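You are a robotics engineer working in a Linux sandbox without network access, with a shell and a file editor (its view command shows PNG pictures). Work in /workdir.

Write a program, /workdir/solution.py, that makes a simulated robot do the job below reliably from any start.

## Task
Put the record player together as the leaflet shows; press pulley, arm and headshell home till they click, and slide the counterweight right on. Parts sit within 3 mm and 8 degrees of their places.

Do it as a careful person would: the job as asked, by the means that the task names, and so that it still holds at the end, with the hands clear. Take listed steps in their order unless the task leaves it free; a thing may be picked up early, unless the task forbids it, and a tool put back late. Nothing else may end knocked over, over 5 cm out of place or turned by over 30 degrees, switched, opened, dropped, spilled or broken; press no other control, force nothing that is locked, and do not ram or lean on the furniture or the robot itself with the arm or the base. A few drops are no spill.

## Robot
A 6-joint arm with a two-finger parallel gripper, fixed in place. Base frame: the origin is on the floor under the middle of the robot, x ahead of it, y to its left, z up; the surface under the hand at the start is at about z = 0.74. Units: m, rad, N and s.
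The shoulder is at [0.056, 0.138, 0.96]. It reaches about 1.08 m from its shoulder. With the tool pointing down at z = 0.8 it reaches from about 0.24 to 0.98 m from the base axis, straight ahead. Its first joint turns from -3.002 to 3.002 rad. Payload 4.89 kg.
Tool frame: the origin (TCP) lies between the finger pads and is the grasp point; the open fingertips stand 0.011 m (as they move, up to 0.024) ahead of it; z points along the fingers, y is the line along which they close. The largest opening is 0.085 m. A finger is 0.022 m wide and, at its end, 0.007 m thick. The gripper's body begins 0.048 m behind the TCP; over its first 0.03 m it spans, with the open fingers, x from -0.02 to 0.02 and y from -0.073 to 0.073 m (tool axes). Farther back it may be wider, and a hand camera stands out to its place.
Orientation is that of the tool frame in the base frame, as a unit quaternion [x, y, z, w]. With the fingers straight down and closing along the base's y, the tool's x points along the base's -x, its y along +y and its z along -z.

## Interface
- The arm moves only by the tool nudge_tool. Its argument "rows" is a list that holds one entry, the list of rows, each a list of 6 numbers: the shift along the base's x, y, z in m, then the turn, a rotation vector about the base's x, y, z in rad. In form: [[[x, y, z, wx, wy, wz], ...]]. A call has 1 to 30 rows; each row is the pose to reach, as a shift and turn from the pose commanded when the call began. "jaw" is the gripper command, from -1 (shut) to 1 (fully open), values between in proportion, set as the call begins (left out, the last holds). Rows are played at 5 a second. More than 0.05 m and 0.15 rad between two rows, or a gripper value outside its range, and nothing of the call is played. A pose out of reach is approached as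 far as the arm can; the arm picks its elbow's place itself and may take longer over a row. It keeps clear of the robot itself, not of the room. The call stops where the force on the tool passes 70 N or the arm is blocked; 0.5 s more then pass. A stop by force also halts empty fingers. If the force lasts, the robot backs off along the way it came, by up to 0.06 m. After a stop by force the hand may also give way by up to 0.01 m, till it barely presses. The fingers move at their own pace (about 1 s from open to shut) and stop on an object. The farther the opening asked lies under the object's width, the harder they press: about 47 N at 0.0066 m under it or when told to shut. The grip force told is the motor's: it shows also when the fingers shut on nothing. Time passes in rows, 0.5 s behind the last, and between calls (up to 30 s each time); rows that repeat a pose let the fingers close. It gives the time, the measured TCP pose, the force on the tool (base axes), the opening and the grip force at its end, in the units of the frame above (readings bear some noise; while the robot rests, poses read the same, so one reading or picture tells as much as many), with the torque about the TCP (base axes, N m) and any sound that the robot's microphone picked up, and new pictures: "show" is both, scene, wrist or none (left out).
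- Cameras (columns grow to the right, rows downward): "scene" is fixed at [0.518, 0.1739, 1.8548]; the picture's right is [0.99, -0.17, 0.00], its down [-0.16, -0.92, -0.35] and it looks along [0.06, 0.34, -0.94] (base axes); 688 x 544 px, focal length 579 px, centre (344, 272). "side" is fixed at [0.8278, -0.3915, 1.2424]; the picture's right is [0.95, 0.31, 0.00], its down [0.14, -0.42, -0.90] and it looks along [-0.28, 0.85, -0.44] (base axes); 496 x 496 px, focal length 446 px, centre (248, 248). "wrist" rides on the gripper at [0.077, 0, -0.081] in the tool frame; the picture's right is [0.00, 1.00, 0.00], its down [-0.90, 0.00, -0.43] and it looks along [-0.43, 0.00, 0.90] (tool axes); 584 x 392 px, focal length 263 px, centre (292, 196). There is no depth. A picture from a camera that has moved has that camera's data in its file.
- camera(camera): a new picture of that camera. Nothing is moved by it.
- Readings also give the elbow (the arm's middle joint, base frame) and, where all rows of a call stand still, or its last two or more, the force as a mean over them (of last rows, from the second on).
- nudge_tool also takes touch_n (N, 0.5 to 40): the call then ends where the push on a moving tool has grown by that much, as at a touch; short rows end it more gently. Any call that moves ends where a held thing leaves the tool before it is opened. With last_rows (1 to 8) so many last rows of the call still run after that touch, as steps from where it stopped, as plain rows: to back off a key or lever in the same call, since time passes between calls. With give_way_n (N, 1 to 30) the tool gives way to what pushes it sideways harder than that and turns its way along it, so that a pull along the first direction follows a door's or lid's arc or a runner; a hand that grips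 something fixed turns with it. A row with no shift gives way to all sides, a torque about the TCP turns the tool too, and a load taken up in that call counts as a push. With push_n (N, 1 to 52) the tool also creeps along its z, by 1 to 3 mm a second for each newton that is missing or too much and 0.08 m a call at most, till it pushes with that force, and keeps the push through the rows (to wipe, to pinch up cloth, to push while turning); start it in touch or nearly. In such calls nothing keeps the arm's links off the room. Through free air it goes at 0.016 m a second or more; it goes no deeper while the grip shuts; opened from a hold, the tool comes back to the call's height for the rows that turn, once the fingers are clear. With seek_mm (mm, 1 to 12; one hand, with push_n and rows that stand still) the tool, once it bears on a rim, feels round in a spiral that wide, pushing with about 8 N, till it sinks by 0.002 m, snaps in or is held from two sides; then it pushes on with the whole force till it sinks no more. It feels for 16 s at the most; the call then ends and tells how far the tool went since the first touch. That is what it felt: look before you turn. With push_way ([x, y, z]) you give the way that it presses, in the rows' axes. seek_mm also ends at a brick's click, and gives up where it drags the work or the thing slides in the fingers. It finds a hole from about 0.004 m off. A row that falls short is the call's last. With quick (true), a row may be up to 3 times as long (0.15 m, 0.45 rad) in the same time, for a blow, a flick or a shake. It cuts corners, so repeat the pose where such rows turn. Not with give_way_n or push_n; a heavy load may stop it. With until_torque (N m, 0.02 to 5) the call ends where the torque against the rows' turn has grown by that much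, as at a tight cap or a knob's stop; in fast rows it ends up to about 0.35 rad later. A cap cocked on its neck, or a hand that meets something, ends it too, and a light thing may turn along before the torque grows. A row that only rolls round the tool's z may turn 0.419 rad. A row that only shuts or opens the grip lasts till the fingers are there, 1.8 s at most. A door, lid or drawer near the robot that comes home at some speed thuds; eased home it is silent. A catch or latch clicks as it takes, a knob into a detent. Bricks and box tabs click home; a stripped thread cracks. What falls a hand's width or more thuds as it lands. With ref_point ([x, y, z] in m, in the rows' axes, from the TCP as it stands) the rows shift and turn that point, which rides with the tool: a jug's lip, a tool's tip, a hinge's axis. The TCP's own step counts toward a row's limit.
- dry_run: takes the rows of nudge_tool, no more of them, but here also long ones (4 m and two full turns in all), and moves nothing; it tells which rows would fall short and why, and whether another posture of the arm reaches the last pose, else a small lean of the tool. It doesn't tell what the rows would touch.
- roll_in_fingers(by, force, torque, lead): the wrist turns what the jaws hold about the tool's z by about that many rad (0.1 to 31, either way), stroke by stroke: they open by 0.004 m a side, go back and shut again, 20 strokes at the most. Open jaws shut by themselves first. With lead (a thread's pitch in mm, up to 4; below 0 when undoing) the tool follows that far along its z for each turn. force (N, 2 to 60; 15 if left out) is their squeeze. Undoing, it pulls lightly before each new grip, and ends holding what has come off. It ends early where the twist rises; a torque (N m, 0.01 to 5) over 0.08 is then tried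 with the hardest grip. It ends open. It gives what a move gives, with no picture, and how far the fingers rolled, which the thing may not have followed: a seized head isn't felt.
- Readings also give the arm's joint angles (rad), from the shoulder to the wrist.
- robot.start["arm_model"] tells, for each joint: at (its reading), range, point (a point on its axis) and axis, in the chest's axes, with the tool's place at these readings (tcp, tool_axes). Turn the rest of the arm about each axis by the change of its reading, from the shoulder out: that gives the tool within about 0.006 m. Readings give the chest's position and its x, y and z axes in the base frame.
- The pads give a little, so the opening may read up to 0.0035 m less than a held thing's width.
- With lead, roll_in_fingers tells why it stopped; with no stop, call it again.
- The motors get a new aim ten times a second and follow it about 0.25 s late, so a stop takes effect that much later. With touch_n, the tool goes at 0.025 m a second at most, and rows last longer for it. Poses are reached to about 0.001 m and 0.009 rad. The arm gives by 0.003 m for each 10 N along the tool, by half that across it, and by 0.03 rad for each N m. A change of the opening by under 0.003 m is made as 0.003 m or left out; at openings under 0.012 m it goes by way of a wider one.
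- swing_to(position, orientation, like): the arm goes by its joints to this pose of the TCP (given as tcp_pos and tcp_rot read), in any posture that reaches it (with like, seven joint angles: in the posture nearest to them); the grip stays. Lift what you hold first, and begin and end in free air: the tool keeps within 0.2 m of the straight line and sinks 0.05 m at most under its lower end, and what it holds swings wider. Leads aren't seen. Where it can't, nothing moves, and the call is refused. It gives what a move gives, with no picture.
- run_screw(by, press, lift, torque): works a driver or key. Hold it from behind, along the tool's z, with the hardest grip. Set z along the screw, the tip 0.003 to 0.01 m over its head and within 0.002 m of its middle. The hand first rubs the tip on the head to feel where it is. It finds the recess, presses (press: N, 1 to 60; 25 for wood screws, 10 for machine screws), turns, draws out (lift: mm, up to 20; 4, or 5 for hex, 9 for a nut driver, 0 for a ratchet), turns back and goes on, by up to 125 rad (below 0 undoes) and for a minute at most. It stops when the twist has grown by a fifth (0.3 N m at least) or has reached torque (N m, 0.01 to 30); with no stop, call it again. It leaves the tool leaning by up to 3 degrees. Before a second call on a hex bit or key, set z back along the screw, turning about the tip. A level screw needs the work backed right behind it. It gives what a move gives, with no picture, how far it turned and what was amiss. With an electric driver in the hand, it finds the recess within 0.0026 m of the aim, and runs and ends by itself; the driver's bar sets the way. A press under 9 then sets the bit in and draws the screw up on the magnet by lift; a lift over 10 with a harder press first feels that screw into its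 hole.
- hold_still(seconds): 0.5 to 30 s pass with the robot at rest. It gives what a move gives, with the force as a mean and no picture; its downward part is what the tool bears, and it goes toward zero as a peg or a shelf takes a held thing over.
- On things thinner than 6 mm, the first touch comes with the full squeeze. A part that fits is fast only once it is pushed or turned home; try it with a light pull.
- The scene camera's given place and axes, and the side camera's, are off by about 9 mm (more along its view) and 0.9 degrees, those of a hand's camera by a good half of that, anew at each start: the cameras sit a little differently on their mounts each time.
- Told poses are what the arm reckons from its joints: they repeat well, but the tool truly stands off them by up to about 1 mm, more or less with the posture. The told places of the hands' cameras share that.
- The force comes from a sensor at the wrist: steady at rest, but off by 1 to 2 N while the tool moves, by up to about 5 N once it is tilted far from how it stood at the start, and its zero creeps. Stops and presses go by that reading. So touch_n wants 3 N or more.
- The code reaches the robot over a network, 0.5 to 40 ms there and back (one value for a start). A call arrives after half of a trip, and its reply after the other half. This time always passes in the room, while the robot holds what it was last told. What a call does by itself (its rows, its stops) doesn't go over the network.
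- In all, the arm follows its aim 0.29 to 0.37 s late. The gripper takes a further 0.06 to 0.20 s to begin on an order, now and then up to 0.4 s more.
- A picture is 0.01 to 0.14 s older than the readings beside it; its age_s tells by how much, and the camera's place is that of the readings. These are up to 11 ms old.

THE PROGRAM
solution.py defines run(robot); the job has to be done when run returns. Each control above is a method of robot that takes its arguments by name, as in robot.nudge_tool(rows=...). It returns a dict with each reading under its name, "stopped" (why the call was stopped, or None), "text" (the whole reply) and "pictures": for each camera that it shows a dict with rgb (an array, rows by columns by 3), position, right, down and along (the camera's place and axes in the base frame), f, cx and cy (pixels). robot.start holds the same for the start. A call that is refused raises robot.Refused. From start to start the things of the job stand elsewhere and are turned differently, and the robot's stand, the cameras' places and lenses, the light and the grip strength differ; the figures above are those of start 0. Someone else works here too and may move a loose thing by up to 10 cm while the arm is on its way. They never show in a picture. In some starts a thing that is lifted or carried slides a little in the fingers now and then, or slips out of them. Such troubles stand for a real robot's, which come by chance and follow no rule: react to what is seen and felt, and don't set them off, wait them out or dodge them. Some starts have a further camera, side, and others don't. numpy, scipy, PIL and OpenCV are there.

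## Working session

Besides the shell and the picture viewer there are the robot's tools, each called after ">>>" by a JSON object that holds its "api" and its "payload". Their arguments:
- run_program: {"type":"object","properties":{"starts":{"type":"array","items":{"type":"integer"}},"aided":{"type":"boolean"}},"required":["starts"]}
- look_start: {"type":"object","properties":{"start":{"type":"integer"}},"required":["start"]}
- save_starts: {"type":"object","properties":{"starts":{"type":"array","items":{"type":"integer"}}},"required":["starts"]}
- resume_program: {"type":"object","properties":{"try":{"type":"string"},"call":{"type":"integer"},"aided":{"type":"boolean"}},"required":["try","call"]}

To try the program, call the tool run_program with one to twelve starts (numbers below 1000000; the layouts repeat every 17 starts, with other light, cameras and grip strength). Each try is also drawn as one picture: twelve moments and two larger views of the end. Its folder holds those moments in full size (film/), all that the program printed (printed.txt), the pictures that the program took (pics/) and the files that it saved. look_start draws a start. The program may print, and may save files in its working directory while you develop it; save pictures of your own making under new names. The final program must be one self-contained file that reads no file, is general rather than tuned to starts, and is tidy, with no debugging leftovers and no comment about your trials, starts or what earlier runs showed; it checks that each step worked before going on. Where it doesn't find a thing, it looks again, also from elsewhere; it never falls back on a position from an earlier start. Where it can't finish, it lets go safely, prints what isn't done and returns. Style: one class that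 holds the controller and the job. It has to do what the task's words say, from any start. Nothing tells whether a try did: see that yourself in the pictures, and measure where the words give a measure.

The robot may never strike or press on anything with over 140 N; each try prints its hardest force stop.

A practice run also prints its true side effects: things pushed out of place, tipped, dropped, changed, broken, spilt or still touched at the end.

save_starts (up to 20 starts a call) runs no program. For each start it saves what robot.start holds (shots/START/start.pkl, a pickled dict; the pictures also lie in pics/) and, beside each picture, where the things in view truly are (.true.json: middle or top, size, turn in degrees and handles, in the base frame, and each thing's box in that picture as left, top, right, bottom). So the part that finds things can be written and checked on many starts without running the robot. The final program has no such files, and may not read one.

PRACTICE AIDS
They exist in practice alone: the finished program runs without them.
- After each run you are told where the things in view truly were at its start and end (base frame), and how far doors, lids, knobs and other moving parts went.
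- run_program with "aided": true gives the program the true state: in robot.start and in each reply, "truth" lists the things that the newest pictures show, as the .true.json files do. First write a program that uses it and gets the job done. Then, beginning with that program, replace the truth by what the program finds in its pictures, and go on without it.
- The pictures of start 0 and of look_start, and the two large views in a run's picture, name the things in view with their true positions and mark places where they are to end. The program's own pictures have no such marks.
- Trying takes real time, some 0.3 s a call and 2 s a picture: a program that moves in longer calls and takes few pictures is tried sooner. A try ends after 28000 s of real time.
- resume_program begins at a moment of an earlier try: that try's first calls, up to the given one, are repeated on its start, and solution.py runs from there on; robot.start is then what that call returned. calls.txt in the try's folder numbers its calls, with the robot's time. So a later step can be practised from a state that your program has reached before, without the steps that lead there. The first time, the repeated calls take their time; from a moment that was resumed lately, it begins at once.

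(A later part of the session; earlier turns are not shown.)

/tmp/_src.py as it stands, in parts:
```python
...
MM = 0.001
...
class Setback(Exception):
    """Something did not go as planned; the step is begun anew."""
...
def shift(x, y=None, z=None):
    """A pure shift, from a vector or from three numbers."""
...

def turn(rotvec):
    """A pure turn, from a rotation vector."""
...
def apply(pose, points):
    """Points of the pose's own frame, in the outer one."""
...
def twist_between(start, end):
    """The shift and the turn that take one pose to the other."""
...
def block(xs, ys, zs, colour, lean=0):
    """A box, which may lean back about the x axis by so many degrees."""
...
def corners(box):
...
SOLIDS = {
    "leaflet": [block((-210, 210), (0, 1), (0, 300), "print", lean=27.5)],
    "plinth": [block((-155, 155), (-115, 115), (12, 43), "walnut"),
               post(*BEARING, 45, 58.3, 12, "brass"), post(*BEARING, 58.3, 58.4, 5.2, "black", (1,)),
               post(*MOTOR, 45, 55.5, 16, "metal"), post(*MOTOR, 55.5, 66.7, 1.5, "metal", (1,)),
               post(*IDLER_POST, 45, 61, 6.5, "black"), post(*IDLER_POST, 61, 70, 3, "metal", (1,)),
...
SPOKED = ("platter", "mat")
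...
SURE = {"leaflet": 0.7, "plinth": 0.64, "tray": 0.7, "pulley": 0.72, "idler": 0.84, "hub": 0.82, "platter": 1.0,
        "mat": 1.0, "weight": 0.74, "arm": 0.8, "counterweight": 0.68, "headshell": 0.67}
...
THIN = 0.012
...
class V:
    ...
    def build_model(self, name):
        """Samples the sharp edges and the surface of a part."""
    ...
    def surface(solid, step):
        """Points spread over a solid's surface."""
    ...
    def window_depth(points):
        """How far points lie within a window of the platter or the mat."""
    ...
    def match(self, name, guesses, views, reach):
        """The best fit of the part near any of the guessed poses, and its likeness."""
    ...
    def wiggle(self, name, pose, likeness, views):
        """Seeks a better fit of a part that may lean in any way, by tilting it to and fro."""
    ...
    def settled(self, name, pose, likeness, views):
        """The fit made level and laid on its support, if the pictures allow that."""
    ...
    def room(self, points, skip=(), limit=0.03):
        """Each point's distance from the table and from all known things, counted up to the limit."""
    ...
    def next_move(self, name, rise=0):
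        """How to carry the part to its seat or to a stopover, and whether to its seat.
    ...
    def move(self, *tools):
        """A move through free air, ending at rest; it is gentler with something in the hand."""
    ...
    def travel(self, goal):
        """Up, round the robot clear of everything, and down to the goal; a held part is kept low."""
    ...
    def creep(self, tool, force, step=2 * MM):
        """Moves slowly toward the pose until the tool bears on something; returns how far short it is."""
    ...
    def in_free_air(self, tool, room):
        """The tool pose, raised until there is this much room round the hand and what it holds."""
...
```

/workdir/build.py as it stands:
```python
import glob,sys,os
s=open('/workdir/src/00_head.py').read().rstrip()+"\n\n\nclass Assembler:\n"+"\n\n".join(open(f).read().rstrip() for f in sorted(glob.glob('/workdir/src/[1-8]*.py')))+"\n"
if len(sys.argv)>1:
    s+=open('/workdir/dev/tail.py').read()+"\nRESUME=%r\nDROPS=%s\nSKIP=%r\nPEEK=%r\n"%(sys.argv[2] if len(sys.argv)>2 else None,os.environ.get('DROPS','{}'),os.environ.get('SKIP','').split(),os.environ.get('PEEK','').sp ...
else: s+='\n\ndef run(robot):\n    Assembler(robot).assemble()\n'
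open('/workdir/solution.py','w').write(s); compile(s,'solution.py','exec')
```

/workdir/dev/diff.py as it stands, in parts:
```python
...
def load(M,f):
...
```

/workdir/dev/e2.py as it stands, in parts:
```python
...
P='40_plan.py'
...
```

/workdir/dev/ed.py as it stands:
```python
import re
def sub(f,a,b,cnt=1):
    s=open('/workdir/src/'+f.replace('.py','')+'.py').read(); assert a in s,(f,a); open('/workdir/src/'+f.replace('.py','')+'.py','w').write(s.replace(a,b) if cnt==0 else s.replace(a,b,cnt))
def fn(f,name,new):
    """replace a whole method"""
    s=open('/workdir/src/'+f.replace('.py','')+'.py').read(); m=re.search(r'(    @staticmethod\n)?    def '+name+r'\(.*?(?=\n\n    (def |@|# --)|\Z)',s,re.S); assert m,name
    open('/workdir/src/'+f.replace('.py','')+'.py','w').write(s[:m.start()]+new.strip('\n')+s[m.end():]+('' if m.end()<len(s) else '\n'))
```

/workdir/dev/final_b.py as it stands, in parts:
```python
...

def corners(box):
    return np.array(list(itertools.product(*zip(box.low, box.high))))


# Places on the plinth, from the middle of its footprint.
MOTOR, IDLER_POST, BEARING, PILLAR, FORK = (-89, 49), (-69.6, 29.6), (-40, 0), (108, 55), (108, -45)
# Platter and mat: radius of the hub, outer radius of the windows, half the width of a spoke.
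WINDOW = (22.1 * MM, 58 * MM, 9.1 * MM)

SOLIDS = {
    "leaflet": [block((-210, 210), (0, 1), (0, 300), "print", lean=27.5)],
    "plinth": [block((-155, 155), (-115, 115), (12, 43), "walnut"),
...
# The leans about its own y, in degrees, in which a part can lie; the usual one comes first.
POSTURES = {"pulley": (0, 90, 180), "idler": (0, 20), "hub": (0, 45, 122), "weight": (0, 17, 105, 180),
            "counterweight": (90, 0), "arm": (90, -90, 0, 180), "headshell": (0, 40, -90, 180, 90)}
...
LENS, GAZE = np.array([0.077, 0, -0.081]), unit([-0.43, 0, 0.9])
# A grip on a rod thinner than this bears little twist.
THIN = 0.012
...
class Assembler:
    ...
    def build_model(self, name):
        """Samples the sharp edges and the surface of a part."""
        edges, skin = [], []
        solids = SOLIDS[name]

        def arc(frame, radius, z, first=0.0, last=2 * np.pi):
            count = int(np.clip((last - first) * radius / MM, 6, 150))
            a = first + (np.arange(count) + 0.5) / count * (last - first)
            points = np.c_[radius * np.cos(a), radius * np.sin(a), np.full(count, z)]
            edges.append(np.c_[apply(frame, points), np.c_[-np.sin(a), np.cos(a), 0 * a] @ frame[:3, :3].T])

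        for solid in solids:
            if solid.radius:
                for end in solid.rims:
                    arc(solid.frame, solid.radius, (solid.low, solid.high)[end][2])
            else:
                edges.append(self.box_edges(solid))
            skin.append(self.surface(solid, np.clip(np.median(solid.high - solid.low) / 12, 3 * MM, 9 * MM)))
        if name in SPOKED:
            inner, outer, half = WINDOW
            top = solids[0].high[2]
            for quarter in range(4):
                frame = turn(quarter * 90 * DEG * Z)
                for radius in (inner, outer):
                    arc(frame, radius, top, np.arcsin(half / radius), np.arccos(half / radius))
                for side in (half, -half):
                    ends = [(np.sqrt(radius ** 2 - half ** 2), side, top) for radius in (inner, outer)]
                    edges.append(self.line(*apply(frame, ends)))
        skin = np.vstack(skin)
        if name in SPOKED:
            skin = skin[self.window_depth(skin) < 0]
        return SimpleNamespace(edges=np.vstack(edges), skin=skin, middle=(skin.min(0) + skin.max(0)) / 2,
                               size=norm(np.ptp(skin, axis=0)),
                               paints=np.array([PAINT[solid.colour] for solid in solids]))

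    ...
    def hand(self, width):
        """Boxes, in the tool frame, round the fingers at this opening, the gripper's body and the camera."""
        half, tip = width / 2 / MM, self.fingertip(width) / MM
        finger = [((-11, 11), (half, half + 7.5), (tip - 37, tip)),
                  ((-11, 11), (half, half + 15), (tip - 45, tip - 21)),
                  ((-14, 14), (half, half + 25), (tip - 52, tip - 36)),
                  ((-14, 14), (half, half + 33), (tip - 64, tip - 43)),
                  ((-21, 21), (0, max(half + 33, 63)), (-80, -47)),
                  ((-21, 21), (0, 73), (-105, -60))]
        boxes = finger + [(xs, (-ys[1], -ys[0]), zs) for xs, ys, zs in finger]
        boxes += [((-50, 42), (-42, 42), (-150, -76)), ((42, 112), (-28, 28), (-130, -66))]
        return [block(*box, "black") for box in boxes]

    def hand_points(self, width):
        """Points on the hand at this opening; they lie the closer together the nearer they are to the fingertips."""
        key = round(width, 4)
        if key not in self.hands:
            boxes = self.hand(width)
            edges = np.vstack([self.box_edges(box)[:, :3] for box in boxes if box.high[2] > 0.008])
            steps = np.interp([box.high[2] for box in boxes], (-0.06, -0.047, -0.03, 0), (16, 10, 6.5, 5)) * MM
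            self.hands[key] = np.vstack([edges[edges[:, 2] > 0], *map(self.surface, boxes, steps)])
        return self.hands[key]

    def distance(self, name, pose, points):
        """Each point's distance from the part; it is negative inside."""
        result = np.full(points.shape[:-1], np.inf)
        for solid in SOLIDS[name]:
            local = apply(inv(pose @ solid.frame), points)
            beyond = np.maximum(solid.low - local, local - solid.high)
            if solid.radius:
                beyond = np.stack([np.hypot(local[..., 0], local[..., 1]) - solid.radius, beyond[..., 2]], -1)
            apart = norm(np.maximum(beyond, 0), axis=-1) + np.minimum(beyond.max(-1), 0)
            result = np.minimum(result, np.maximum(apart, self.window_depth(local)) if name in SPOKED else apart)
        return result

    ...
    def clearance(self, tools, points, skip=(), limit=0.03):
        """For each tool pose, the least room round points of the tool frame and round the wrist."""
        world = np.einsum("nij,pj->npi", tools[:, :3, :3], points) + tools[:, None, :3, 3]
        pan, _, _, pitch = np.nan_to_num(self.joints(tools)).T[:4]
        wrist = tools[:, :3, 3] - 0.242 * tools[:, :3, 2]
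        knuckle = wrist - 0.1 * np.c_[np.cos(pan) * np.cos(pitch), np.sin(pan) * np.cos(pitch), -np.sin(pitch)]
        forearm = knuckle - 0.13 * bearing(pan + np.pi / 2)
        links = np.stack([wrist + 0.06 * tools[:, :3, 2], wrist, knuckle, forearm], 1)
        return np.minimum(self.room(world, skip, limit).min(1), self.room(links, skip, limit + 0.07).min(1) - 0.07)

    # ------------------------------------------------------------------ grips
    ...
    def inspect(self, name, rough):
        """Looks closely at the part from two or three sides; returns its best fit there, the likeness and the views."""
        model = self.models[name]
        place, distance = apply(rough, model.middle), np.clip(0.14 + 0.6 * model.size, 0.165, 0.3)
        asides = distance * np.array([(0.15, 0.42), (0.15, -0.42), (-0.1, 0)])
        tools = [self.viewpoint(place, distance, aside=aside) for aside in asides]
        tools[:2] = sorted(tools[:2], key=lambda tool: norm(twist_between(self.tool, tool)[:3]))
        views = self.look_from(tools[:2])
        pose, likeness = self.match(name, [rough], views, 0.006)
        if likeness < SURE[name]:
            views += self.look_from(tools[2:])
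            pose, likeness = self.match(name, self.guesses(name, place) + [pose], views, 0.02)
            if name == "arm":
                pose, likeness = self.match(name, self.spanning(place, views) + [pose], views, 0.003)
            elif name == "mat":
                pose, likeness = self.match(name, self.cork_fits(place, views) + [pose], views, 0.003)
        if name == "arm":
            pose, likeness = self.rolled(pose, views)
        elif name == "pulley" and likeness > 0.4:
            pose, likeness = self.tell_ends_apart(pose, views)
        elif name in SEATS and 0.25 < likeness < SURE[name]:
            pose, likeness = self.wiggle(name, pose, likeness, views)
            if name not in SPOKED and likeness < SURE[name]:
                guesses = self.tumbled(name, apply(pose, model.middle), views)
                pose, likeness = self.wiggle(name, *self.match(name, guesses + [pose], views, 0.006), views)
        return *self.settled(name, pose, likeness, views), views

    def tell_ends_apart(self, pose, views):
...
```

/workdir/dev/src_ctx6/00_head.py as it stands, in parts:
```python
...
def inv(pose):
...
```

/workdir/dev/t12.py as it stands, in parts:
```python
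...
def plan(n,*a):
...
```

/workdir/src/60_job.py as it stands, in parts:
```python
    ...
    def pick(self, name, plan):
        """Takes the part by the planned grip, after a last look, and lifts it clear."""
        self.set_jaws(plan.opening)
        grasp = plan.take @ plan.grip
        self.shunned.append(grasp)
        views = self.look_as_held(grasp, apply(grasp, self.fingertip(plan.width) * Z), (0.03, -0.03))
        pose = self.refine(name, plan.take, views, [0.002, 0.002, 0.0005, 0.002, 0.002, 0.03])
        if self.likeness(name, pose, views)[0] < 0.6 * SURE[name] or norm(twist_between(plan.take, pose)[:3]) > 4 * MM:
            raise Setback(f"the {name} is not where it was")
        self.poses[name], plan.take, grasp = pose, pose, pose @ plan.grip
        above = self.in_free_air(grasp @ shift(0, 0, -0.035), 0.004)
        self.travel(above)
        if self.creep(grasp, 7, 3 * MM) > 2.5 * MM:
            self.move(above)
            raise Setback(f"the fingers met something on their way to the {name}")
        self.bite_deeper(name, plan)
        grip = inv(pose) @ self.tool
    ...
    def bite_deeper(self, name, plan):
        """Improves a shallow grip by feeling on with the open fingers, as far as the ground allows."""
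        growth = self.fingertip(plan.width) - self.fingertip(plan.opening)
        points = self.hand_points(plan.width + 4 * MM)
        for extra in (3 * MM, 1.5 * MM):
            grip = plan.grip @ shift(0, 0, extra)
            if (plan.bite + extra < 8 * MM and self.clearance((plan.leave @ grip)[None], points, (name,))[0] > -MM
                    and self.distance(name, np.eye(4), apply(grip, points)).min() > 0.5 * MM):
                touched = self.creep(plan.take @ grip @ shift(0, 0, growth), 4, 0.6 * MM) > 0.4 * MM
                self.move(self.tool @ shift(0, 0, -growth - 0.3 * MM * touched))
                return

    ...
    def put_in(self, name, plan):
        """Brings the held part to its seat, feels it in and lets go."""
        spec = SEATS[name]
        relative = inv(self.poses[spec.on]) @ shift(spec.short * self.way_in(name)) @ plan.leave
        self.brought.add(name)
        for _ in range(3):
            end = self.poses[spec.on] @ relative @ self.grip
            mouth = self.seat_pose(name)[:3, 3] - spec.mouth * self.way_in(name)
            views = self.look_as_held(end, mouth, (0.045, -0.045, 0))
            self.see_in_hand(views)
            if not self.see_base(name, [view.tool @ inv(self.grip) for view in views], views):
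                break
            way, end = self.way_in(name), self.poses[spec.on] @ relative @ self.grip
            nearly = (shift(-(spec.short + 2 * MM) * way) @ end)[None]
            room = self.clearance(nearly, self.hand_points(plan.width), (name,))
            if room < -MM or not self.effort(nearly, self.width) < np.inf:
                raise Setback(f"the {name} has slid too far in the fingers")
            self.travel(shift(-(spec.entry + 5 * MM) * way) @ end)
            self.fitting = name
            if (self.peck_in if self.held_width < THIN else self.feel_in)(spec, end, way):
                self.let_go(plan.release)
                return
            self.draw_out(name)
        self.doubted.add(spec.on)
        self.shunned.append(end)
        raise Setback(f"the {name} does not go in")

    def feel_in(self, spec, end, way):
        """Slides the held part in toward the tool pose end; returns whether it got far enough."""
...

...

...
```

```bash
cd /workdir; cp -r src dev/src_ctx7; cat > dev/e15.py <<'E'
from ed import *
sub('00_head','''def corners(box):
    return np.array(list(itertools.product(*zip(box.low, box.high))))
''','''def corners(box):
    return np.array(list(itertools.product(*zip(box.low, box.high))))


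def outside(solid, points):
    """How far points of the solid's own frame lie outside it; it is negative inside."""
    beyond = np.maximum(solid.low - points, points - solid.high)
    if solid.radius:
        beyond = np.stack([np.hypot(points[..., 0], points[..., 1]) - solid.radius, beyond[..., 2]], -1)
    return norm(np.maximum(beyond, 0), axis=-1) + np.minimum(beyond.max(-1), 0)
''')
sub('00_head','''# A grip on a rod thinner''','''# Boxes round the gripper's knuckles, its body and the camera, in the tool frame.
BULK = [block((-21, 21), (-73, 73), (-105, -60), "black"), block((-50, 42), (-42, 42), (-150, -76), "black"),
        block((42, 112), (-28, 28), (-130, -66), "black")]
# A grip on a rod thinner''')
sub('00_head','"hub": (0, 45, 122)','"hub": (0, 45, 90, 122)')
sub('40_plan','''                  ((-21, 21), (0, max(half + 33, 63)), (-80, -47)),
                  ((-21, 21), (0, 73), (-105, -60))]
        boxes = finger + [(xs, (-ys[1], -ys[0]), zs) for xs, ys, zs in finger]
        boxes += [((-50, 42), (-42, 42), (-150, -76)), ((42, 112), (-28, 28), (-130, -66))]
        return [block(*box, "black") for box in boxes]
''','''                  ((-21, 21), (0, max(half + 33, 63)), (-80, -47))]
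        boxes = finger + [(xs, (-ys[1], -ys[0]), zs) for xs, ys, zs in finger]
        return [block(*box, "black") for box in boxes] + BULK
''')
sub('40_plan','(16, 10, 6.5, 5)','(12, 10, 6.5, 5)')
fn('40_plan','distance','''
    def distance(self, name, pose, points):
        """Each point's distance from the part; it is negative inside."""
        result = np.full(points.shape[:-1], np.inf)
        for solid in SOLIDS[name]:
            local = apply(inv(pose @ solid.frame), points)
            apart = outside(solid, local)
            result = np.minimum(result, np.maximum(apart, self.window_depth(local)) if name in SPOKED else apart)
        return result
''')
sub('40_plan','''        return np.minimum(self.room(world, skip, limit).min(1), self.room(links, skip, limit + 0.07).min(1) - 0.07)
''','''        return np.min([self.room(world, skip, limit).min(1), self.room(links, skip, limit + 0.07).min(1) - 0.07,
                       self.off_pins(tools, skip)], 0)

    def off_pins(self, tools, skip):
        """For each tool pose, how far the hand's bulk keeps off pins and prongs, which could pass between its points."""
        pins = [apply(pose, self.models[name].pins) for name, pose in self.poses.items() if name not in skip]
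        local = (np.vstack([np.zeros((0, 3)), *pins]) - tools[:, None, :3, 3]) @ tools[:, :3, :3]
        return np.min([outside(box, local).min(1, initial=np.inf) for box in BULK], 0) - 4 * MM
''')
sub('20_see','''        """Samples the sharp edges and the surface of a part."""
        edges, skin = [], []
''','''        """Samples the sharp edges and the surface of a part, and the cores of its thin pieces."""
        edges, skin, pins = [], [], [np.zeros((0, 3))]
''')
sub('20_see','''            skin.append(self.surface(solid, np.clip(np.median(solid.high - solid.low) / 12, 3 * MM, 9 * MM)))
''','''            span = solid.high - solid.low
            skin.append(self.surface(solid, np.clip(np.median(span) / 12, 3 * MM, 9 * MM)))
            if MM < span.min() and np.median(span) < 0.016:
                inset = np.minimum(np.where(span == span.max(), 4 * MM, np.inf), span / 2)
                pins.append(apply(solid.frame, np.linspace(solid.low + inset, solid.high - inset,
                                                           int(span.max() / 0.012) + 2)))
''')
sub('20_see','''                               size=norm(np.ptp(skin, axis=0)),
''','''                               size=norm(np.ptp(skin, axis=0)), pins=np.vstack(pins),
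''')
sub('50_move','''        return *self.settled(name, pose, likeness, views), views
''','''        if name == "hub" and pose[2, 2] < 0.97:
            pose, likeness = self.either_way_round(pose, likeness, views)
        return *self.settled(name, pose, likeness, views), views

    def either_way_round(self, pose, likeness, views):
        """The better of the hub's fit and of one end for end, which differs by its thin pins alone."""
        disc = shift(21.15 * MM * Z)
        flipped = self.match("hub", [pose @ disc @ turn(np.pi * Y) @ inv(disc)], views, 0.0015)
        return max((pose, likeness), self.wiggle("hub", *flipped, views), key=lambda pair: pair[1])
''')
sub('60_job','''        if self.likeness(name, pose, views)[0] < 0.6 * SURE[name] or norm(twist_between(plan.take, pose)[:3]) > 4 * MM:
''','''        likeness, lately = (self.likeness(name, pose, shown)[0] for shown in (views, views[-1:]))
        if likeness < 0.6 * SURE[name] or lately < 0.3 * likeness or norm((pose - plan.take)[:3, 3]) > 4 * MM:
''')
sub('60_job','''            self.travel(shift(-(spec.entry + 5 * MM) * way) @ end)
            self.fitting = name
            if (self.peck_in if self.held_width < THIN else self.feel_in)(spec, end, way):
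''','''            self.approach(shift(-(spec.entry + 5 * MM) * way) @ end, way)
            self.fitting = name
            if (self.peck_in if self.held_width < THIN else self.feel_in)(spec, end, way):
''')
sub('60_job','''    def feel_in(self''','''    def approach(self, tool, way):
        """Goes to a tool pose just short of a seat, feeling its way where there is little room."""
        clear = self.in_free_air(shift(-7 * MM * way) @ tool, 0.01)
        self.travel(clear)
        if self.creep(tool, 6, 3 * MM) > 2 * MM:
            self.move(clear)
            self.shunned.append(tool)
            raise Setback(f"the hand met something on its way to the {self.held}'s seat")
        self.move(tool)

    def feel_in(self''')
E
cd dev; python3 e15.py; cd ..; python3 build.py dev; cd dev; export OMP_NUM_THREADS=1 OPENBLAS_NUM_THREADS=1; python3 t13.py; cat t9.py dv.py lib.py t0.py
```

```text
425 p [549.77  23.5  818.03] joints [ 0.13  0.5   2.17 -0.04  2.36  1.52] room 5.2 at [-11.    21.    22.43] links 5.2 z [ 0.12 -0.7  -0.7 ]
425 p [549.77  23.5  835.53] joints [ 0.13  0.46  2.17 -0.04  2.36  1.52] room 15.9 at [ 11.   -21.    22.43] links 15.9 z [ 0.12 -0.7  -0.7 ]
425 p [549.77  23.5  845.03] joints [ 0.13  0.43  2.16 -0.04  2.36  1.52] room 22.8 at [ 5.21 21.   22.43] links 22.8 z [ 0.12 -0.7  -0.7 ]
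494 p [539.63  14.78 821.01] joints [-0.18  0.59  2.57 -0.78  1.7   0.13] room -3.1 at [112.     5.6  -87.33] links -24.6 z [ 0.66 -0.26 -0.7 ]
494 p [539.63  14.78 838.51] joints [-0.18  0.52  2.58 -0.78  1.7   0.13] room -3.1 at [112.     5.6  -87.33] links -23.6 z [ 0.66 -0.26 -0.7 ]
494 p [539.63  14.78 848.01] joints [-0.18  0.48  2.58 -0.78  1.7   0.13] room -3.1 at [112.     5.6  -87.33] links -16.9 z [ 0.66 -0.26 -0.7 ]
529 p [540.65  15.98 820.9 ] joints [-0.18  0.58  2.56 -0.77  1.71  0.13] room -3.1 at [112.     5.6  -87.33] links -24.2 z [ 0.65 -0.26 -0.71]
529 p [540.65  15.98 838.4 ] joints [-0.18  0.5   2.57 -0.77  1.71  0.13] room -3.1 at [112.     5.6  -87.33] links -22.0 z [ 0.65 -0.26 -0.71]
529 p [540.65  15.98 847.9 ] joints [-0.18  0.46  2.57 -0.77  1.71  0.13] room -3.1 at [112.     5.6  -87.33] links -15.4 z [ 0.65 -0.26 -0.71]
567 p [561.57  -0.62 817.8 ] joints [-0.46  0.74  1.53  1.02  1.19  0.22] room 3.1 at [-14.   -21.   -13.57] links 3.1 z [-0.54  0.68 -0.49]
567 p [561.57  -0.62 835.3 ] joints [-0.46  0.72  1.52  1.02  1.19  0.22] room 18.0 at [-11.   -21.    22.43] links 18.0 z [-0.54  0.68 -0.49]
567 p [561.57  -0.62 844.8 ] joints [-0.46  0.7   1.51  1.02  1.19  0.22] room 25.8 at [-11.  -21.    8.1] links 25.8 z [-0.54  0.68 -0.49]
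from dv import *
import time
def show(run,st,n,d=None):
    S=pickle.load(open(glob.glob('/workdir/runs/%s/state_%s_%s.pk'%(run,st,n))[0],'rb')); vars(v).update(S); v.shunned=[]; v.jostled=False; v.put_downs=dict.fromkeys(SEATS,0); v.hands={}; v.grip_lists={}; v.shoulder=np.array([.06,0,.96])
    if d: v.poses[n]=ld(glob.glob('/workdir/runs/%s/d_%s_insp_%s.pk'%(run,d,n))[0])['items'][0][1]
    t0=time.time(); p,i=v.next_move(n)
    if not p: print('none'); return
    print(n,'up',v.poses[n][2,:3].round(2),'->',p.leave[2,:3].round(2),'grip',(inv(p.grip)[:3,3]*1e3).round(),'b%.0f'%(p.bite*1e3),'cost %.1f slants %d %d w%.0f o%.0f r%.0f seat %d %.0fs'%(p.cost,*[np.arccos(np.clip(-(x@p.grip)[2,2],-1,1))/DEG for x in(p.take,p.leave)],p.width*1e3,p.opening*1e3,p.release*1e3,i,time.time()-t0))
if __name__=='__main__':
    show('018_start59','402','headshell','409')
    show('018_start59','343','headshell','362')
    show('018_start59','303','headshell','308')
    show('018_start65','235','counterweight','241')
    show('018_start65','356','counterweight','363')
from lib import *
def ld(f):
    D=pickle.load(open(f,'rb')); v.mount=D['mount']; v.grey=D['grey']; v.poses=D['poses']; v.table=D['table']; v.shoulder=np.array([.06,0,.96]); v.hands={}; v.grip_lists={}
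    D['views']=[SimpleNamespace(**{**w,'image':np.float32(w['image'])}) for w in D['views']]; return D
if __name__=='__main__':
    run=glob.glob('/workdir/runs/'+sys.argv[1]+'*')[0]; size=int(sys.argv[2]); ims=[];lab=[]
    for pat in sys.argv[3:]:
      for f in sorted(glob.glob(run+'/d_'+pat+'*.pk')):
        D=ld(f)
        for w in D['views']:
            w.image[~w.free]=w.image[~w.free]*[.8,.8,1]+[0,0,18]
            if D['items']: n,P=D['items'][0]; ims.append(crop(w,apply(P,v.models[n].middle),v.models[n].size*.55+.012,size,D['items']))
            else: ims.append(cv2.resize(gam(w.image),(size,size*392//584),interpolation=cv2.INTER_AREA))
            lab.append(f.split('/')[-1][2:-3][:16])
    mont(ims,'/workdir/dev/a.png',min(len(ims),1500//size),1,lab)
import sys,glob,pickle,time; sys.path.insert(0,'/workdir/dev')
import os
_src=open('/workdir/src/00_head.py').read()+"\n\nclass V:\n"+"\n".join(open(f).read() for f in sorted(glob.glob('/workdir/src/[1-8]*.py')))
open('/tmp/_src.py','w').write(_src)
exec(compile(_src,'/tmp/_src.py','exec'))
np.set_printoptions(precision=2,suppress=True,linewidth=170)
from mont import mont
FM=np.zeros((392,584),np.uint8)
cv2.fillPoly(FM,[np.array([(0,290),(110,280),(160,220),(210,220),(212,280),(180,355),(405,355),(365,280),(365,220),(420,220),(470,280),(584,290),(584,392),(0,392)])],1)
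FM[:4]=1;FM[:,:4]=1;FM[:,-4:]=1
TN={'plinth':'walnut plinth','tray':'parts board','pulley':'motor pulley','idler':'idler wheel','hub':'spindle hub','platter':'spoked platter','mat':'cork mat','weight':'spindle weight','arm':'pickup arm','counterweight':'counterweight','headshell':'headshell','leaflet':'record player leaflet','stand':'peg stand'}
v=V.__new__(V); v.models={n:v.build_model(n) for n in SOLIDS}; v.mount=np.eye(4)
def mk(f):
    q=pickle.load(open(f,'rb')); T=shift(q['position']); T[:3,:3]=Rotation.from_matrix(np.array([q['right'],q['down'],q['along']]).T).as_matrix()
    return SimpleNamespace(told=T,slack=np.zeros(3),focal=q['f'],centre=np.array([q['cx']-.5,q['cy']-.5]),image=cv2.GaussianBlur(q['rgb'].astype(np.float32),(0,0),.6),free=FM==0,q=q,name=f.split('/')[-1][6:-4])
def tpose(n,T):
    t=T.get(TN[n])
    if t is None: return
    c=np.array(t['centre']); Rr=turn(t['yaw']*DEG*Z)
    if n=='counterweight': return shift(c)@Rr@turn(-90*DEG*X)
    if n=='headshell': return shift(c)@Rr@shift(-.0065,.0172,.003)
    if t['tilt'] or n=='arm': return
    return shift(c[0],c[1],t['foot_top_z'][0])@Rr
def gam(im,g=.7): return ((np.clip(im[...,::-1],0,255)/255.)**g*255).astype(np.uint8)
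def crop(w,c,r,size=260,items=(),vv=None):
    vv=vv or v
    u=vv.project(w,np.array(c)); d=np.linalg.norm(vv.camera_pose(w)[:3,3]-c); h=r*w.focal/d; k=size/2/h
    im=cv2.warpAffine(gam(w.image),np.array([[k,0,size/2-k*u[0]],[0,k,size/2-k*u[1]]]),(size,size),flags=cv2.INTER_CUBIC)
    for n,P in items:
        for a in (vv.outline(n,P,w)[1]-u)*k+size/2:
            if abs(a).max()<5000: cv2.circle(im,(int(a[0]*8),int(a[1]*8)),4,(0,255,0),-1,cv2.LINE_AA,3)
    return im
def loadrun(d):
    d='/workdir/runs/'+d.split('/')[-1]
    W=[mk(f) for f in sorted(glob.glob(d+'/v_*.pkl'))]
    if os.path.exists(d+'/mount.pk'): v.mount=pickle.load(open(d+'/mount.pk','rb'))
    return W,W[-1].q['truth']
import json
NOM=np.eye(4); NOM[:3,:3]=Rotation.from_matrix(np.array([[0,1,0],[-.9,0,-.43],[-.43,0,.9]]).T).as_matrix(); NOM[:3,3]=[.077,0,-.081]
def frompic(f,width=OPEN,margin=5):
    q=json.load(open(f[:-4]+'.json')); T=shift(q['position']); T[:3,:3]=Rotation.from_matrix(np.array([q['right'],q['down'],q['along']]).T).as_matrix()
    w=SimpleNamespace(told=T,slack=np.zeros(3),tool=T@inv(NOM),focal=q['f'],centre=np.array([q['cx']-.5,q['cy']-.5]),image=cv2.GaussianBlur(cv2.imread(f)[...,::-1].astype(np.float32),(0,0),.6))
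    m=v.mount; v.mount=np.eye(4) if margin>10 else m; w.free=v.uncovered(w,v.hand(width)[:-2],margin); v.mount=m
    return w
def pics(run): return sorted(glob.glob('/workdir/runs/'+run+'/pics/*_wrist.png'))[1:]
v.shoulder=np.array([.06,0,.96]); v.hands={}; v.grip_lists={}; v.table=TABLE; v.poses={}; v.done=[]; v.held=None; v.width=OPEN
v.calibrated=True
v.brought=set(); v.dropped=set(); v.clicked=set(); v.shunned=[]; v.doubted=set()
import sys,glob,pickle,time; sys.path.insert(0,'/workdir/dev')
exec(open('/workdir/src/00_head.py').read()+"\nclass V:\n"+open('/workdir/src/20_see.py').read())
np.set_printoptions(precision=2,suppress=True,linewidth=170)
from mont import mont
FM=np.zeros((392,584),np.uint8)
cv2.fillPoly(FM,[np.array([(0,290),(110,280),(160,220),(210,220),(212,280),(180,355),(405,355),(365,280),(365,220),(420,220),(470,280),(584,290),(584,392),(0,392)])],1)
FM[:4]=1;FM[:,:4]=1;FM[:,-4:]=1
def mk(f):
    q=pickle.load(open(f,'rb')); T=shift(q['position']); T[:3,:3]=Rotation.from_matrix(np.array([q['right'],q['down'],q['along']]).T).as_matrix()
    return SimpleNamespace(told=T,slack=np.zeros(3),focal=q['f'],centre=np.array([q['cx']-.5,q['cy']-.5]),image=cv2.GaussianBlur(q['rgb'].astype(np.float32),(0,0),.6),free=FM==0,q=q,name=f.split('/')[-1][6:-4])
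def draw(v,items,view,size=400,pad=8):
    u=np.vstack([v.outline(n,P,view)[1] for n,P in items]); u=u[(u>0).all(1)&(u<[584,392]).all(1)]
    if not len(u): return np.zeros((size,size,3),np.uint8)
    c=(u.min(0)+u.max(0))/2; h=(u.max(0)-u.min(0)).max()/2+pad; k=size/2/h
    im=((np.clip(view.image[...,::-1],0,255)/255.)**.6*255).astype(np.uint8)
    im=cv2.warpAffine(im,np.array([[k,0,size/2-k*c[0]],[0,k,size/2-k*c[1]]]),(size,size),flags=cv2.INTER_CUBIC)
    for a in (u-c)*k+size/2: cv2.circle(im,(int(a[0]*8),int(a[1]*8)),6,(0,255,0),-1,cv2.LINE_AA,3)
    return im
v=V(); v.models={n:v.build_model(n) for n in SOLIDS}
if __name__=='__main__':
  print({n:(len(m.edges),len(m.skin)) for n,m in v.models.items()})
  for d in sorted(glob.glob('/workdir/runs/006_*')):
    W=[mk(f) for f in sorted(glob.glob(d+'/v_*.pkl'))]; v.mount=np.eye(4)
    t=W[-1].q['truth']['walnut plinth']; P0=shift(*t['centre'][:2],.74)@turn(t['yaw']*DEG*Z)
    t0=time.time(); C=W[6:12]; P=v.calibrate(P0,C)
    print(d[-8:],time.time()-t0,twist_between(np.eye(4),v.mount)*1000,twist_between(P0,P)*1000)
    print(np.array([w.slack for w in C]).T*1000,[np.median(abs(v.edge_terms('plinth',P,w,1.5)[1])).round(2) for w in C])
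    pickle.dump(v.mount,open(d+'/mount.pk','wb'))
  L=[t for f in glob.glob('/workdir/runs/006_start5/v_029*') for n,t in pickle.load(open(f,'rb'))['truth'].items() if 'leaf' in n or 'stand' in n]; print(L)
```

```bash
cd /workdir/dev; nproc; cat > t17.py <<'E'
import sys,glob,pickle,time,os,re
from types import SimpleNamespace
def build(d):
    g={}; exec(open(d+'/00_head.py').read()+"\n\nclass V:\n"+"\n".join(open(f).read() for f in sorted(glob.glob(d+'/[1-8]*.py'))),g)
    v=g['V'].__new__(g['V']); v.models={n:v.build_model(n) for n in g['SOLIDS']}; v.hands={}; v.grip_lists={}; v.shoulder=g['np'].array([.06,0,.96]); return v,g
import numpy as np
A,ga=build('/workdir/dev/src_ctx7'); B,gb=build('/workdir/src')
def one(st):
    n=st.split('_')[-1][:-3]; k=st.split('state_')[1][:3]
    d=sorted(f for f in glob.glob(os.path.dirname(st)+'/d_*_pick_'+n+'.pk') if f.split('/d_')[1][:3]>k)
    nxt=sorted(f.split('state_')[1][:3] for f in glob.glob(os.path.dirname(st)+'/state_*') if f.split('state_')[1][:3]>k)
    if not d or nxt and d[0].split('/d_')[1][:3]>nxt[0]: return None
    D=pickle.load(open(d[0],'rb')); out=[]
    for v in (A,B):
        vars(v).update(pickle.load(open(st,'rb'))); v.poses=dict(D['poses']); v.shunned=[]; v.jostled=False; v.chance=np.random.default_rng(0)
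        t0=time.time(); p,i=v.next_move(n); out.append((p.cost if p else 99,i,time.time()-t0))
    return st[14:],out
if __name__=='__main__':
    from multiprocessing import Pool
    S=sorted(sum((glob.glob('/workdir/runs/%s*/state_*'%r) for r in sys.argv[1:]),[]))
    with Pool(4) as P:
        R=[r for r in P.imap(one,S) if r]
    print(len(R),'time',sum(r[1][0][2] for r in R),sum(r[1][1][2] for r in R))
    for s,(a,b) in R:
        if abs(a[0]-b[0])>.05 or a[1]!=b[1]: print(s,'%.2f %d -> %.2f %d'%(a[0],a[1],b[0],b[1]))
E
export OMP_NUM_THREADS=1 OPENBLAS_NUM_THREADS=1; timeout 560 python3 t17.py 026 019
```

```text
2
```

```bash
cd /workdir/dev; sed -i 's/Pool(4)/Pool(2)/; s/R=\[r for r in P.imap(one,S) if r\]/R=[r for r in P.imap(one,S) if r and not print(r[0],"%.2f %d %.0fs -> %.2f %d %.0fs"%(*r[1][0],*r[1][1]),file=sys.stderr,flush=True)]/' t17.py; export OMP_NUM_THREADS=1 OPENBLAS_NUM_THREADS=1; (python3 t17.py 026 019 > t17.out 2> t17.err &) ; sleep 240; cat t17.err
```

```text
019_start81/state_044_pulley.pk 1.23 1 4s -> 1.23 1 4s
019_start81/state_088_idler.pk 0.07 1 4s -> 0.07 1 5s
019_start81/state_118_hub.pk 0.11 1 10s -> 0.11 1 11s
019_start81/state_148_platter.pk 0.27 1 3s -> 0.27 1 3s
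019_start81/state_179_mat.pk 0.57 1 5s -> 0.57 1 5s
019_start81/state_212_weight.pk 0.12 1 5s -> 0.12 1 6s
019_start81/state_243_arm.pk 3.01 1 2s -> 3.01 1 2s
019_start81/state_294_counterweight.pk 0.22 1 3s -> 0.22 1 4s
019_start81/state_328_headshell.pk 0.32 1 2s -> 0.32 1 2s
019_start82/state_048_pulley.pk 0.66 1 5s -> 0.66 1 6s
019_start82/state_091_idler.pk 0.16 1 4s -> 0.16 1 5s
019_start82/state_120_hub.pk 0.18 1 10s -> 0.18 1 12s
019_start82/state_150_platter.pk 0.28 1 2s -> 0.28 1 3s
019_start82/state_181_mat.pk 0.51 1 4s -> 0.51 1 5s
019_start82/state_214_weight.pk 0.12 1 5s -> 0.12 1 6s
019_start82/state_244_arm.pk 3.79 1 5s -> 3.79 1 5s
019_start82/state_299_counterweight.pk 0.84 1 3s -> 0.84 1 3s
019_start82/state_332_headshell.pk 0.27 1 2s -> 0.27 1 2s
019_start83/state_047_pulley.pk 0.63 1 5s -> 0.63 1 6s
019_start83/state_090_idler.pk 0.06 1 5s -> 0.06 1 6s
019_start83/state_119_hub.pk 0.21 1 14s -> 0.19 1 16s
019_start83/state_150_platter.pk 0.28 1 3s -> 0.28 1 3s
019_start83/state_181_mat.pk 0.52 1 5s -> 0.52 1 6s
019_start83/state_213_weight.pk 0.11 1 7s -> 0.11 1 9s
019_start83/state_243_arm.pk 0.80 0 5s -> 0.80 0 6s
019_start83/state_268_arm.pk 2.91 1 2s -> 2.91 1 2s
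019_start83/state_287_arm.pk 2.90 1 1s -> 2.90 1 1s
```

>>> {"api": "run_program", "payload": {"starts": [312]}}

```text
start 312: the program ran to its end; ended at 987 s after 485 calls; force stops 0; side effects: none; picture: runs/027_start312/film.png
truly, at the start (base frame, m): walnut plinth middle [0.512, 0.016, 0.793], turned 174.0 degrees; spoked platter middle [0.516, 0.343, 0.775], turned -84.0 degrees; cork mat middle [0.731, 0.365, 0.771], turned -84.0 degrees; spindle hub middle [0.913, -0.287, 0.767], turned 147.0 degrees; idler wheel middle [0.584, -0.25, 0.763], turned -90.0 degrees; spindle weight middle [0.769, -0.216, 0.767], turned -4.0 degrees; counterweight middle [0.738, -0.326, 0.766], turned -90.0 degrees; motor pulley middle [0.463, -0.139, 0.747], turned 177.0 degrees; pickup arm middle [0.707, -0.434, 0.758], turned -33.0 degrees; headshell middle [0.581, -0.332, 0.759], turned -90.0 degrees; parts board middle [0.638, -0.325, 0.762], turned -90.0 degrees
truly, at the end (base frame, m): walnut plinth middle [0.512, 0.016, 0.793], turned 174.0 degrees; spoked platter middle [0.552, 0.011, 0.819], turned 174.0 degrees; cork mat middle [0.551, 0.011, 0.825], turned 174.0 degrees; spindle hub middle [0.552, 0.011, 0.813], turned 66.0 degrees; idler wheel middle [0.578, -0.021, 0.806], turned -96.0 degrees; spindle weight middle [0.551, 0.011, 0.844], turned -1.0 degrees; counterweight middle [0.395, -0.061, 0.844], turned 174.0 degrees; motor pulley middle [0.595, -0.042, 0.805], turned -159.0 degrees; pickup arm middle [0.403, 0.009, 0.834], turned 174.0 degrees; headshell middle [0.408, 0.119, 0.841], turned 174.0 degrees
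The record player is assembled.
```

```bash
cd /workdir; dev/br.sh 027; cat dev/t17.out; wc -l dev/t17.err; grep -n "hub" runs/027_start312/log.txt | cut -c1-200 | head -40
```

```text
== /workdir/runs/027_start312
#78 t211 inspect pulley 0.82 [594.9 -42.2 805.9] up [-0.0, 0.0, 1.0] misfit [1.6 0.5 0. ]
#325 t683 inhand 0.95 [-0.1 0.2 -0.7 1.7 0.6 0. ] 
#342 t717 inspect arm 0.90 [369.6 -4.1 831.2] up [-0.01, 0.09, 1.0] misfit [ 0.4 1.4 57.7]
#342 t717 base plinth 0.59 [ 0.1 -0.7 -0.1 -0. -0. -0.2] then misfit [ 0.4 1.7 57.9]
 #450 t926 {'touch_n': 6} n13 p[415.3 119.9 863.2] F[ 0. 1. -0.5] w17.2 heard: snap | stopped in row 13: touch
#460 t942 DOUBT {'counterweight', 'weight', 'arm', 'mat'}
#485 t986 END ['pulley', 'idler', 'hub', 'platter', 'mat', 'weight', 'arm', 'counterweight', 'headshell'] real 1200 {'nudge_tool': (355, 884), 'camera': (130, 60)}
snaps 3
123 time 772.037927865982 900.5303914546967
026_start312/state_618_hub.pk 3.01 1 -> 3.16 1
123 dev/t17.err
30:#127 t297 inspect hub 1.02 [ 912.9 -286.6  765.5] up [0.0, -0.0, 1.0] 
31:#127 t297 plan hub grip [ 0.  0. 35.] b13 cost 0.2 slants 0 0 w42 o58 r58 seat 1 14s
33:#136 t326 pick hub l 1.05 w 41.2
38:#154 t359 inspect hub 1.06 [551.3  11.7 812.9] up [0.0, 0.0, 1.0]  misfit [1.  0.8 0. ]
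154:#485 t986 END ['pulley', 'idler', 'hub', 'platter', 'mat', 'weight', 'arm', 'counterweight', 'headshell'] real 1200 {'nudge_tool': (355, 884), 'camera': (130, 60)}
```

```bash
cd /workdir; ls runs/026_start312 | grep state; grep -n "inspect hub\|SETBACK\|pick hub\|plan hub" runs/026_start312/log.txt | cut -c1-170 | head -50
```

```text
state_046_pulley.pk
state_071_pulley.pk
state_084_pulley.pk
state_089_idler.pk
state_116_idler.pk
state_121_hub.pk
state_138_hub.pk
state_315_hub.pk
state_400_hub.pk
state_469_hub.pk
state_504_hub.pk
state_542_hub.pk
state_618_hub.pk
state_675_hub.pk
state_681_platter.pk
state_707_platter.pk
state_712_mat.pk
state_739_mat.pk
state_744_weight.pk
state_769_weight.pk
state_774_arm.pk
state_824_arm.pk
state_849_arm.pk
state_864_arm.pk
state_869_counterweight.pk
state_898_counterweight.pk
state_905_headshell.pk
state_932_headshell.pk
31:#126 t298 inspect hub 1.02 [ 913.2 -286.7  766.3] up [0.0, -0.0, 1.0] 
32:#126 t298 plan hub grip [ 0.  0. 35.] b13 cost 0.2 slants 0 0 w42 o58 r58 seat 1 11s
34:#137 t330 pick hub l 0.54 w 0.0
35:#137 t330 SETBACK the fingers did not close on the hub as they should
36:#145 t342 inspect hub 0.12 [ 893.5 -299.1  760.2] up [-0.88, -0.01, -0.48] 
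37:#159 t374 inspect hub 0.48 [ 894.9 -353.6  758.8] up [-0.82, -0.03, -0.57] 
38:#165 t386 inspect hub 0.30 [1044.9   -6.1  733.9] up [-0.66, 0.18, -0.73] 
39:#172 t400 inspect hub 0.19 [ 745.7 -599.9  752.4] up [-0.85, 0.07, -0.52] 
40:#178 t411 inspect hub 0.35 [1058. -100.  774.] up [-0.76, -0.05, -0.65] 
42:#211 t492 inspect hub 0.33 [1021.8   71.6  782.4] up [-0.65, -0.32, -0.69] 
43:#217 t504 inspect hub 0.49 [ 893.8 -353.8  760.5] up [-0.83, 0.01, -0.56] 
44:#223 t514 inspect hub 0.32 [1057.  -209.1  768.4] up [-0.84, -0.04, -0.55] 
45:#229 t525 inspect hub 0.35 [1130.8  208.3  732. ] up [-0.68, -0.16, 0.71] 
46:#235 t537 inspect hub 0.44 [ 942.3 -229.3  806.5] up [-0.9, 0.42, -0.1] 
47:#241 t550 inspect hub 0.29 [1063.2 -180.3  754.2] up [-0.87, -0.0, -0.49] 
49:#272 t629 inspect hub 0.49 [ 894.5 -354.1  759. ] up [-0.84, -0.05, -0.54] 
50:#278 t640 inspect hub 0.32 [1031.8 -136.7  761. ] up [-0.88, -0.12, -0.46] 
51:#284 t649 inspect hub 0.33 [1077.5  -75.3  758. ] up [-0.46, -0.5, -0.74] 
52:#290 t660 inspect hub 0.30 [1052.4 -180.7  754.3] up [-0.81, 0.07, -0.58] 
53:#296 t670 inspect hub 0.32 [1064.3  152.2  753.2] up [-0.82, 0.03, -0.56] 
54:#302 t680 inspect hub 0.40 [931.7 -82.4 831.7] up [0.7, -0.55, 0.46] 
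55:#308 t692 inspect hub 0.32 [1074.   -39.1  760.9] up [-0.75, 0.08, 0.66] 
56:#314 t702 inspect hub 0.30 [1057.8 -198.4  771.6] up [-0.62, 0.03, 0.78] 
57:#314 t702 SETBACK the hub is not to be seen
58:#322 t713 inspect hub 0.14 [ 891.  -303.7  755.3] up [-0.9, 0.01, -0.44] 
59:#336 t745 inspect hub 0.66 [ 893.2 -356.4  761.2] up [-0.98, -0.21, -0.0] 
60:#336 t745 plan hub grip [-18.   0.  28.] b8 cost 2.6 slants 33 60 w42 o58 r58 seat 1 10s
62:#346 t777 pick hub l 0.67 w 42.0
86:#393 t891 SETBACK the hub does not go in
89:#408 t916 inspect hub 0.66 [ 893.3 -357.4  761.2] up [0.97, -0.26, 0.0] 
90:#408 t916 plan hub grip [12.  0. 31.] b10 cost 2.5 slants 46 44 w42 o58 r58 seat 1 11s
92:#418 t947 pick hub l 0.61 w 42.0
113:#462 t1047 SETBACK the hub does not go in
116:#477 t1074 inspect hub 0.63 [ 893.3 -357.   761.2] up [-0.97, 0.25, 0.0] 
117:#477 t1074 plan hub grip [15.  0. 32.] b9 cost 2.6 slants 46 44 w42 o58 r58 seat 1 12s
119:#487 t1106 pick hub l 0.61 w 42.0
126:#503 t1141 SETBACK a move was stopped: stopped in row 9: the force on the tool passed its limit at 108 N (the readings are from after the stop); the commanded pose is
127:#512 t1156 inspect hub 0.65 [ 891.2 -360.7  761.2] up [-0.97, 0.26, 0.0] 
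128:#512 t1156 plan hub grip [15.  0. 32.] b9 cost 2.6 slants 46 44 w42 o58 r58 seat 1 11s
130:#522 t1187 pick hub l 0.64 w 42.0
142:#541 t1224 SETBACK a move was stopped: stopped in row 1: the force on the tool passed its limit at 107 N (the readings are from after the stop); the commanded pose is
143:#550 t1238 inspect hub 0.67 [ 896.  -361.   761.2] up [-0.96, 0.26, 0.0] 
144:#550 t1238 plan hub grip [-18.   0.  28.] b8 cost 2.6 slants 33 60 w42 o58 r58 seat 1 11s
146:#560 t1269 pick hub l 0.62 w 42.0
175:#611 t1382 SETBACK the hub does not go in
178:#626 t1406 inspect hub 0.60 [ 895.7 -361.9  761.2] up [0.96, -0.26, 0.0] 
179:#640 t1456 inspect hub 0.49 [ 897.1 -359.7  759.5] up [-0.85, -0.03, -0.53] 
180:#646 t1468 inspect hub 0.30 [1042.9   34.4  764.2] up [-0.85, -0.09, -0.52] 
181:#652 t1480 inspect hub 0.71 [ 897.8 -352.2  761.2] up [-0.89, 0.45, 0.0] 
182:#652 t1480 plan hub grip [15.  0. 29.] b6 cost 3.2 slants 33 60 w42 o58 r58 seat 1 11s
```

```bash
cd /workdir; SKIP="platter mat weight arm counterweight headshell" python3 build.py dev /workdir/runs/026_start312/state_138_hub.pk; tail -5 solution.py
```

```text
RESUME='/workdir/runs/026_start312/state_138_hub.pk'
DROPS={}
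SKIP=['platter', 'mat', 'weight', 'arm', 'counterweight', 'headshell']
PEEK=[]
```

>>> {"api": "resume_program", "payload": {"try": "026_start312", "call": 138}}

```text
start 312: the program ran to its end; ended at 446 s after 53 calls; force stops 0; side effects: none; picture: runs/028_start312/film.png
truly, at the start (base frame, m): walnut plinth middle [0.512, 0.016, 0.793], turned 174.0 degrees; spoked platter middle [0.516, 0.343, 0.775], turned -84.0 degrees; cork mat middle [0.731, 0.365, 0.771], turned -84.0 degrees; spindle hub middle [0.913, -0.287, 0.767], turned 147.0 degrees; idler wheel middle [0.584, -0.25, 0.763], turned -90.0 degrees; spindle weight middle [0.769, -0.216, 0.767], turned -4.0 degrees; counterweight middle [0.738, -0.326, 0.766], turned -90.0 degrees; motor pulley middle [0.463, -0.139, 0.747], turned 177.0 degrees; pickup arm middle [0.707, -0.434, 0.758], turned -33.0 degrees; headshell middle [0.581, -0.332, 0.759], turned -90.0 degrees; parts board middle [0.638, -0.325, 0.762], turned -90.0 degrees
truly, at the end (base frame, m): walnut plinth middle [0.512, 0.016, 0.793], turned 174.0 degrees; spoked platter middle [0.516, 0.343, 0.775], turned -84.0 degrees; cork mat middle [0.731, 0.365, 0.771], turned -84.0 degrees; spindle hub middle [0.552, 0.011, 0.813], turned -5.0 degrees; idler wheel middle [0.578, -0.021, 0.806], turned -96.0 degrees; spindle weight middle [0.769, -0.216, 0.767], turned -4.0 degrees; counterweight middle [0.738, -0.326, 0.766], turned -90.0 degrees; motor pulley middle [0.595, -0.042, 0.805], turned -159.0 degrees; pickup arm middle [0.707, -0.434, 0.758], turned -33.0 degrees; headshell middle [0.581, -0.332, 0.759], turned -90.0 degrees
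Not in place: platter, mat, weight, arm, counterweight, headshell.
```

```bash
cd /workdir; cut -c1-200 runs/028_start312/log.txt; cd dev; export OMP_NUM_THREADS=1 OPENBLAS_NUM_THREADS=1; ls ../runs/028_start312/ | grep d_
```

```text
#7 t342 inspect hub 0.18 [ 889.4 -315.6  765.2] up [0.91, 0.02, 0.41] 
#21 t366 inspect hub 0.71 [ 895.5 -346.6  761.2] up [-1.0, 0.0, -0.0] 
#21 t366 plan hub grip [21.  0. 29.] b6 cost 3.2 slants 33 60 w42 o58 r58 seat 1 11s
#28 t395 creep short 0.2 [ 0.1 -1.8 -0.1]
#29 t397 creep short -0.5 [-0.4 -2.  -0.3]
#32 t401 pick hub l 0.69 w 42.0
#40 t417 inhand 0.54 [ 0.9 -0.3 -0.2 -0.1  1.8  0.2] 
#40 t417 base plinth 0.52 [ 0.   0.2  0.7 -0.   0.  -0.2] 
#42 t422 creep short -0.5 [ 0.5 -4.3 -1.1]
#44 t427 creep short 3.3 [ 0.7 -4.5 -0.5]
#52 t441 inspect hub 1.04 [551.8  11.  811.8] up [-0.0, 0.0, 1.0]  misfit [-1.5  0.5  0. ]
#52 t441 base plinth 0.65 [-0.4 -0.  -0.2 -0.   0.   0.1] then misfit [-1.3  0.7  0. ]
#53 t446 END ['pulley', 'idler', 'hub'] real 74 {'nudge_tool': (36, 47), 'camera': (17, 5)}
d_007_insp_hub.pk
d_021_insp_hub.pk
d_032_pick_hub.pk
d_040_base_plinth.pk
d_040_hand_hub.pk
d_052_insp_hub.pk
```

```bash
cd /workdir; python3 build.py; awk 'length>120' solution.py; python3 -m pyflakes solution.py 2>&1 | head; cp solution.py dev/final_c.py; wc -l solution.py; tail -5 solution.py
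```

```text
        """For each tool pose, how far the hand's bulk keeps off pins and prongs, which could pass between its points."""
python3.13: No module named pyflakes
2008 solution.py
        print(f"Not in place: {', '.join(missing)}." if missing else "The record player is assembled.")


def run(robot):
    Assembler(robot).assemble()
```

```bash
cd /workdir; sed -i "s/how far the hand's bulk keeps off pins and prongs, which could pass between its points/how far the hand's bulk keeps off pins, which could pass between its points/" src/40_plan.py; python3 build.py; awk 'length>120' solution.py; cp solution.py dev/final_c.py; md5sum solution.py
```

```text
d38dcbdadf1207fa11402ddc53e237a0  solution.py
```

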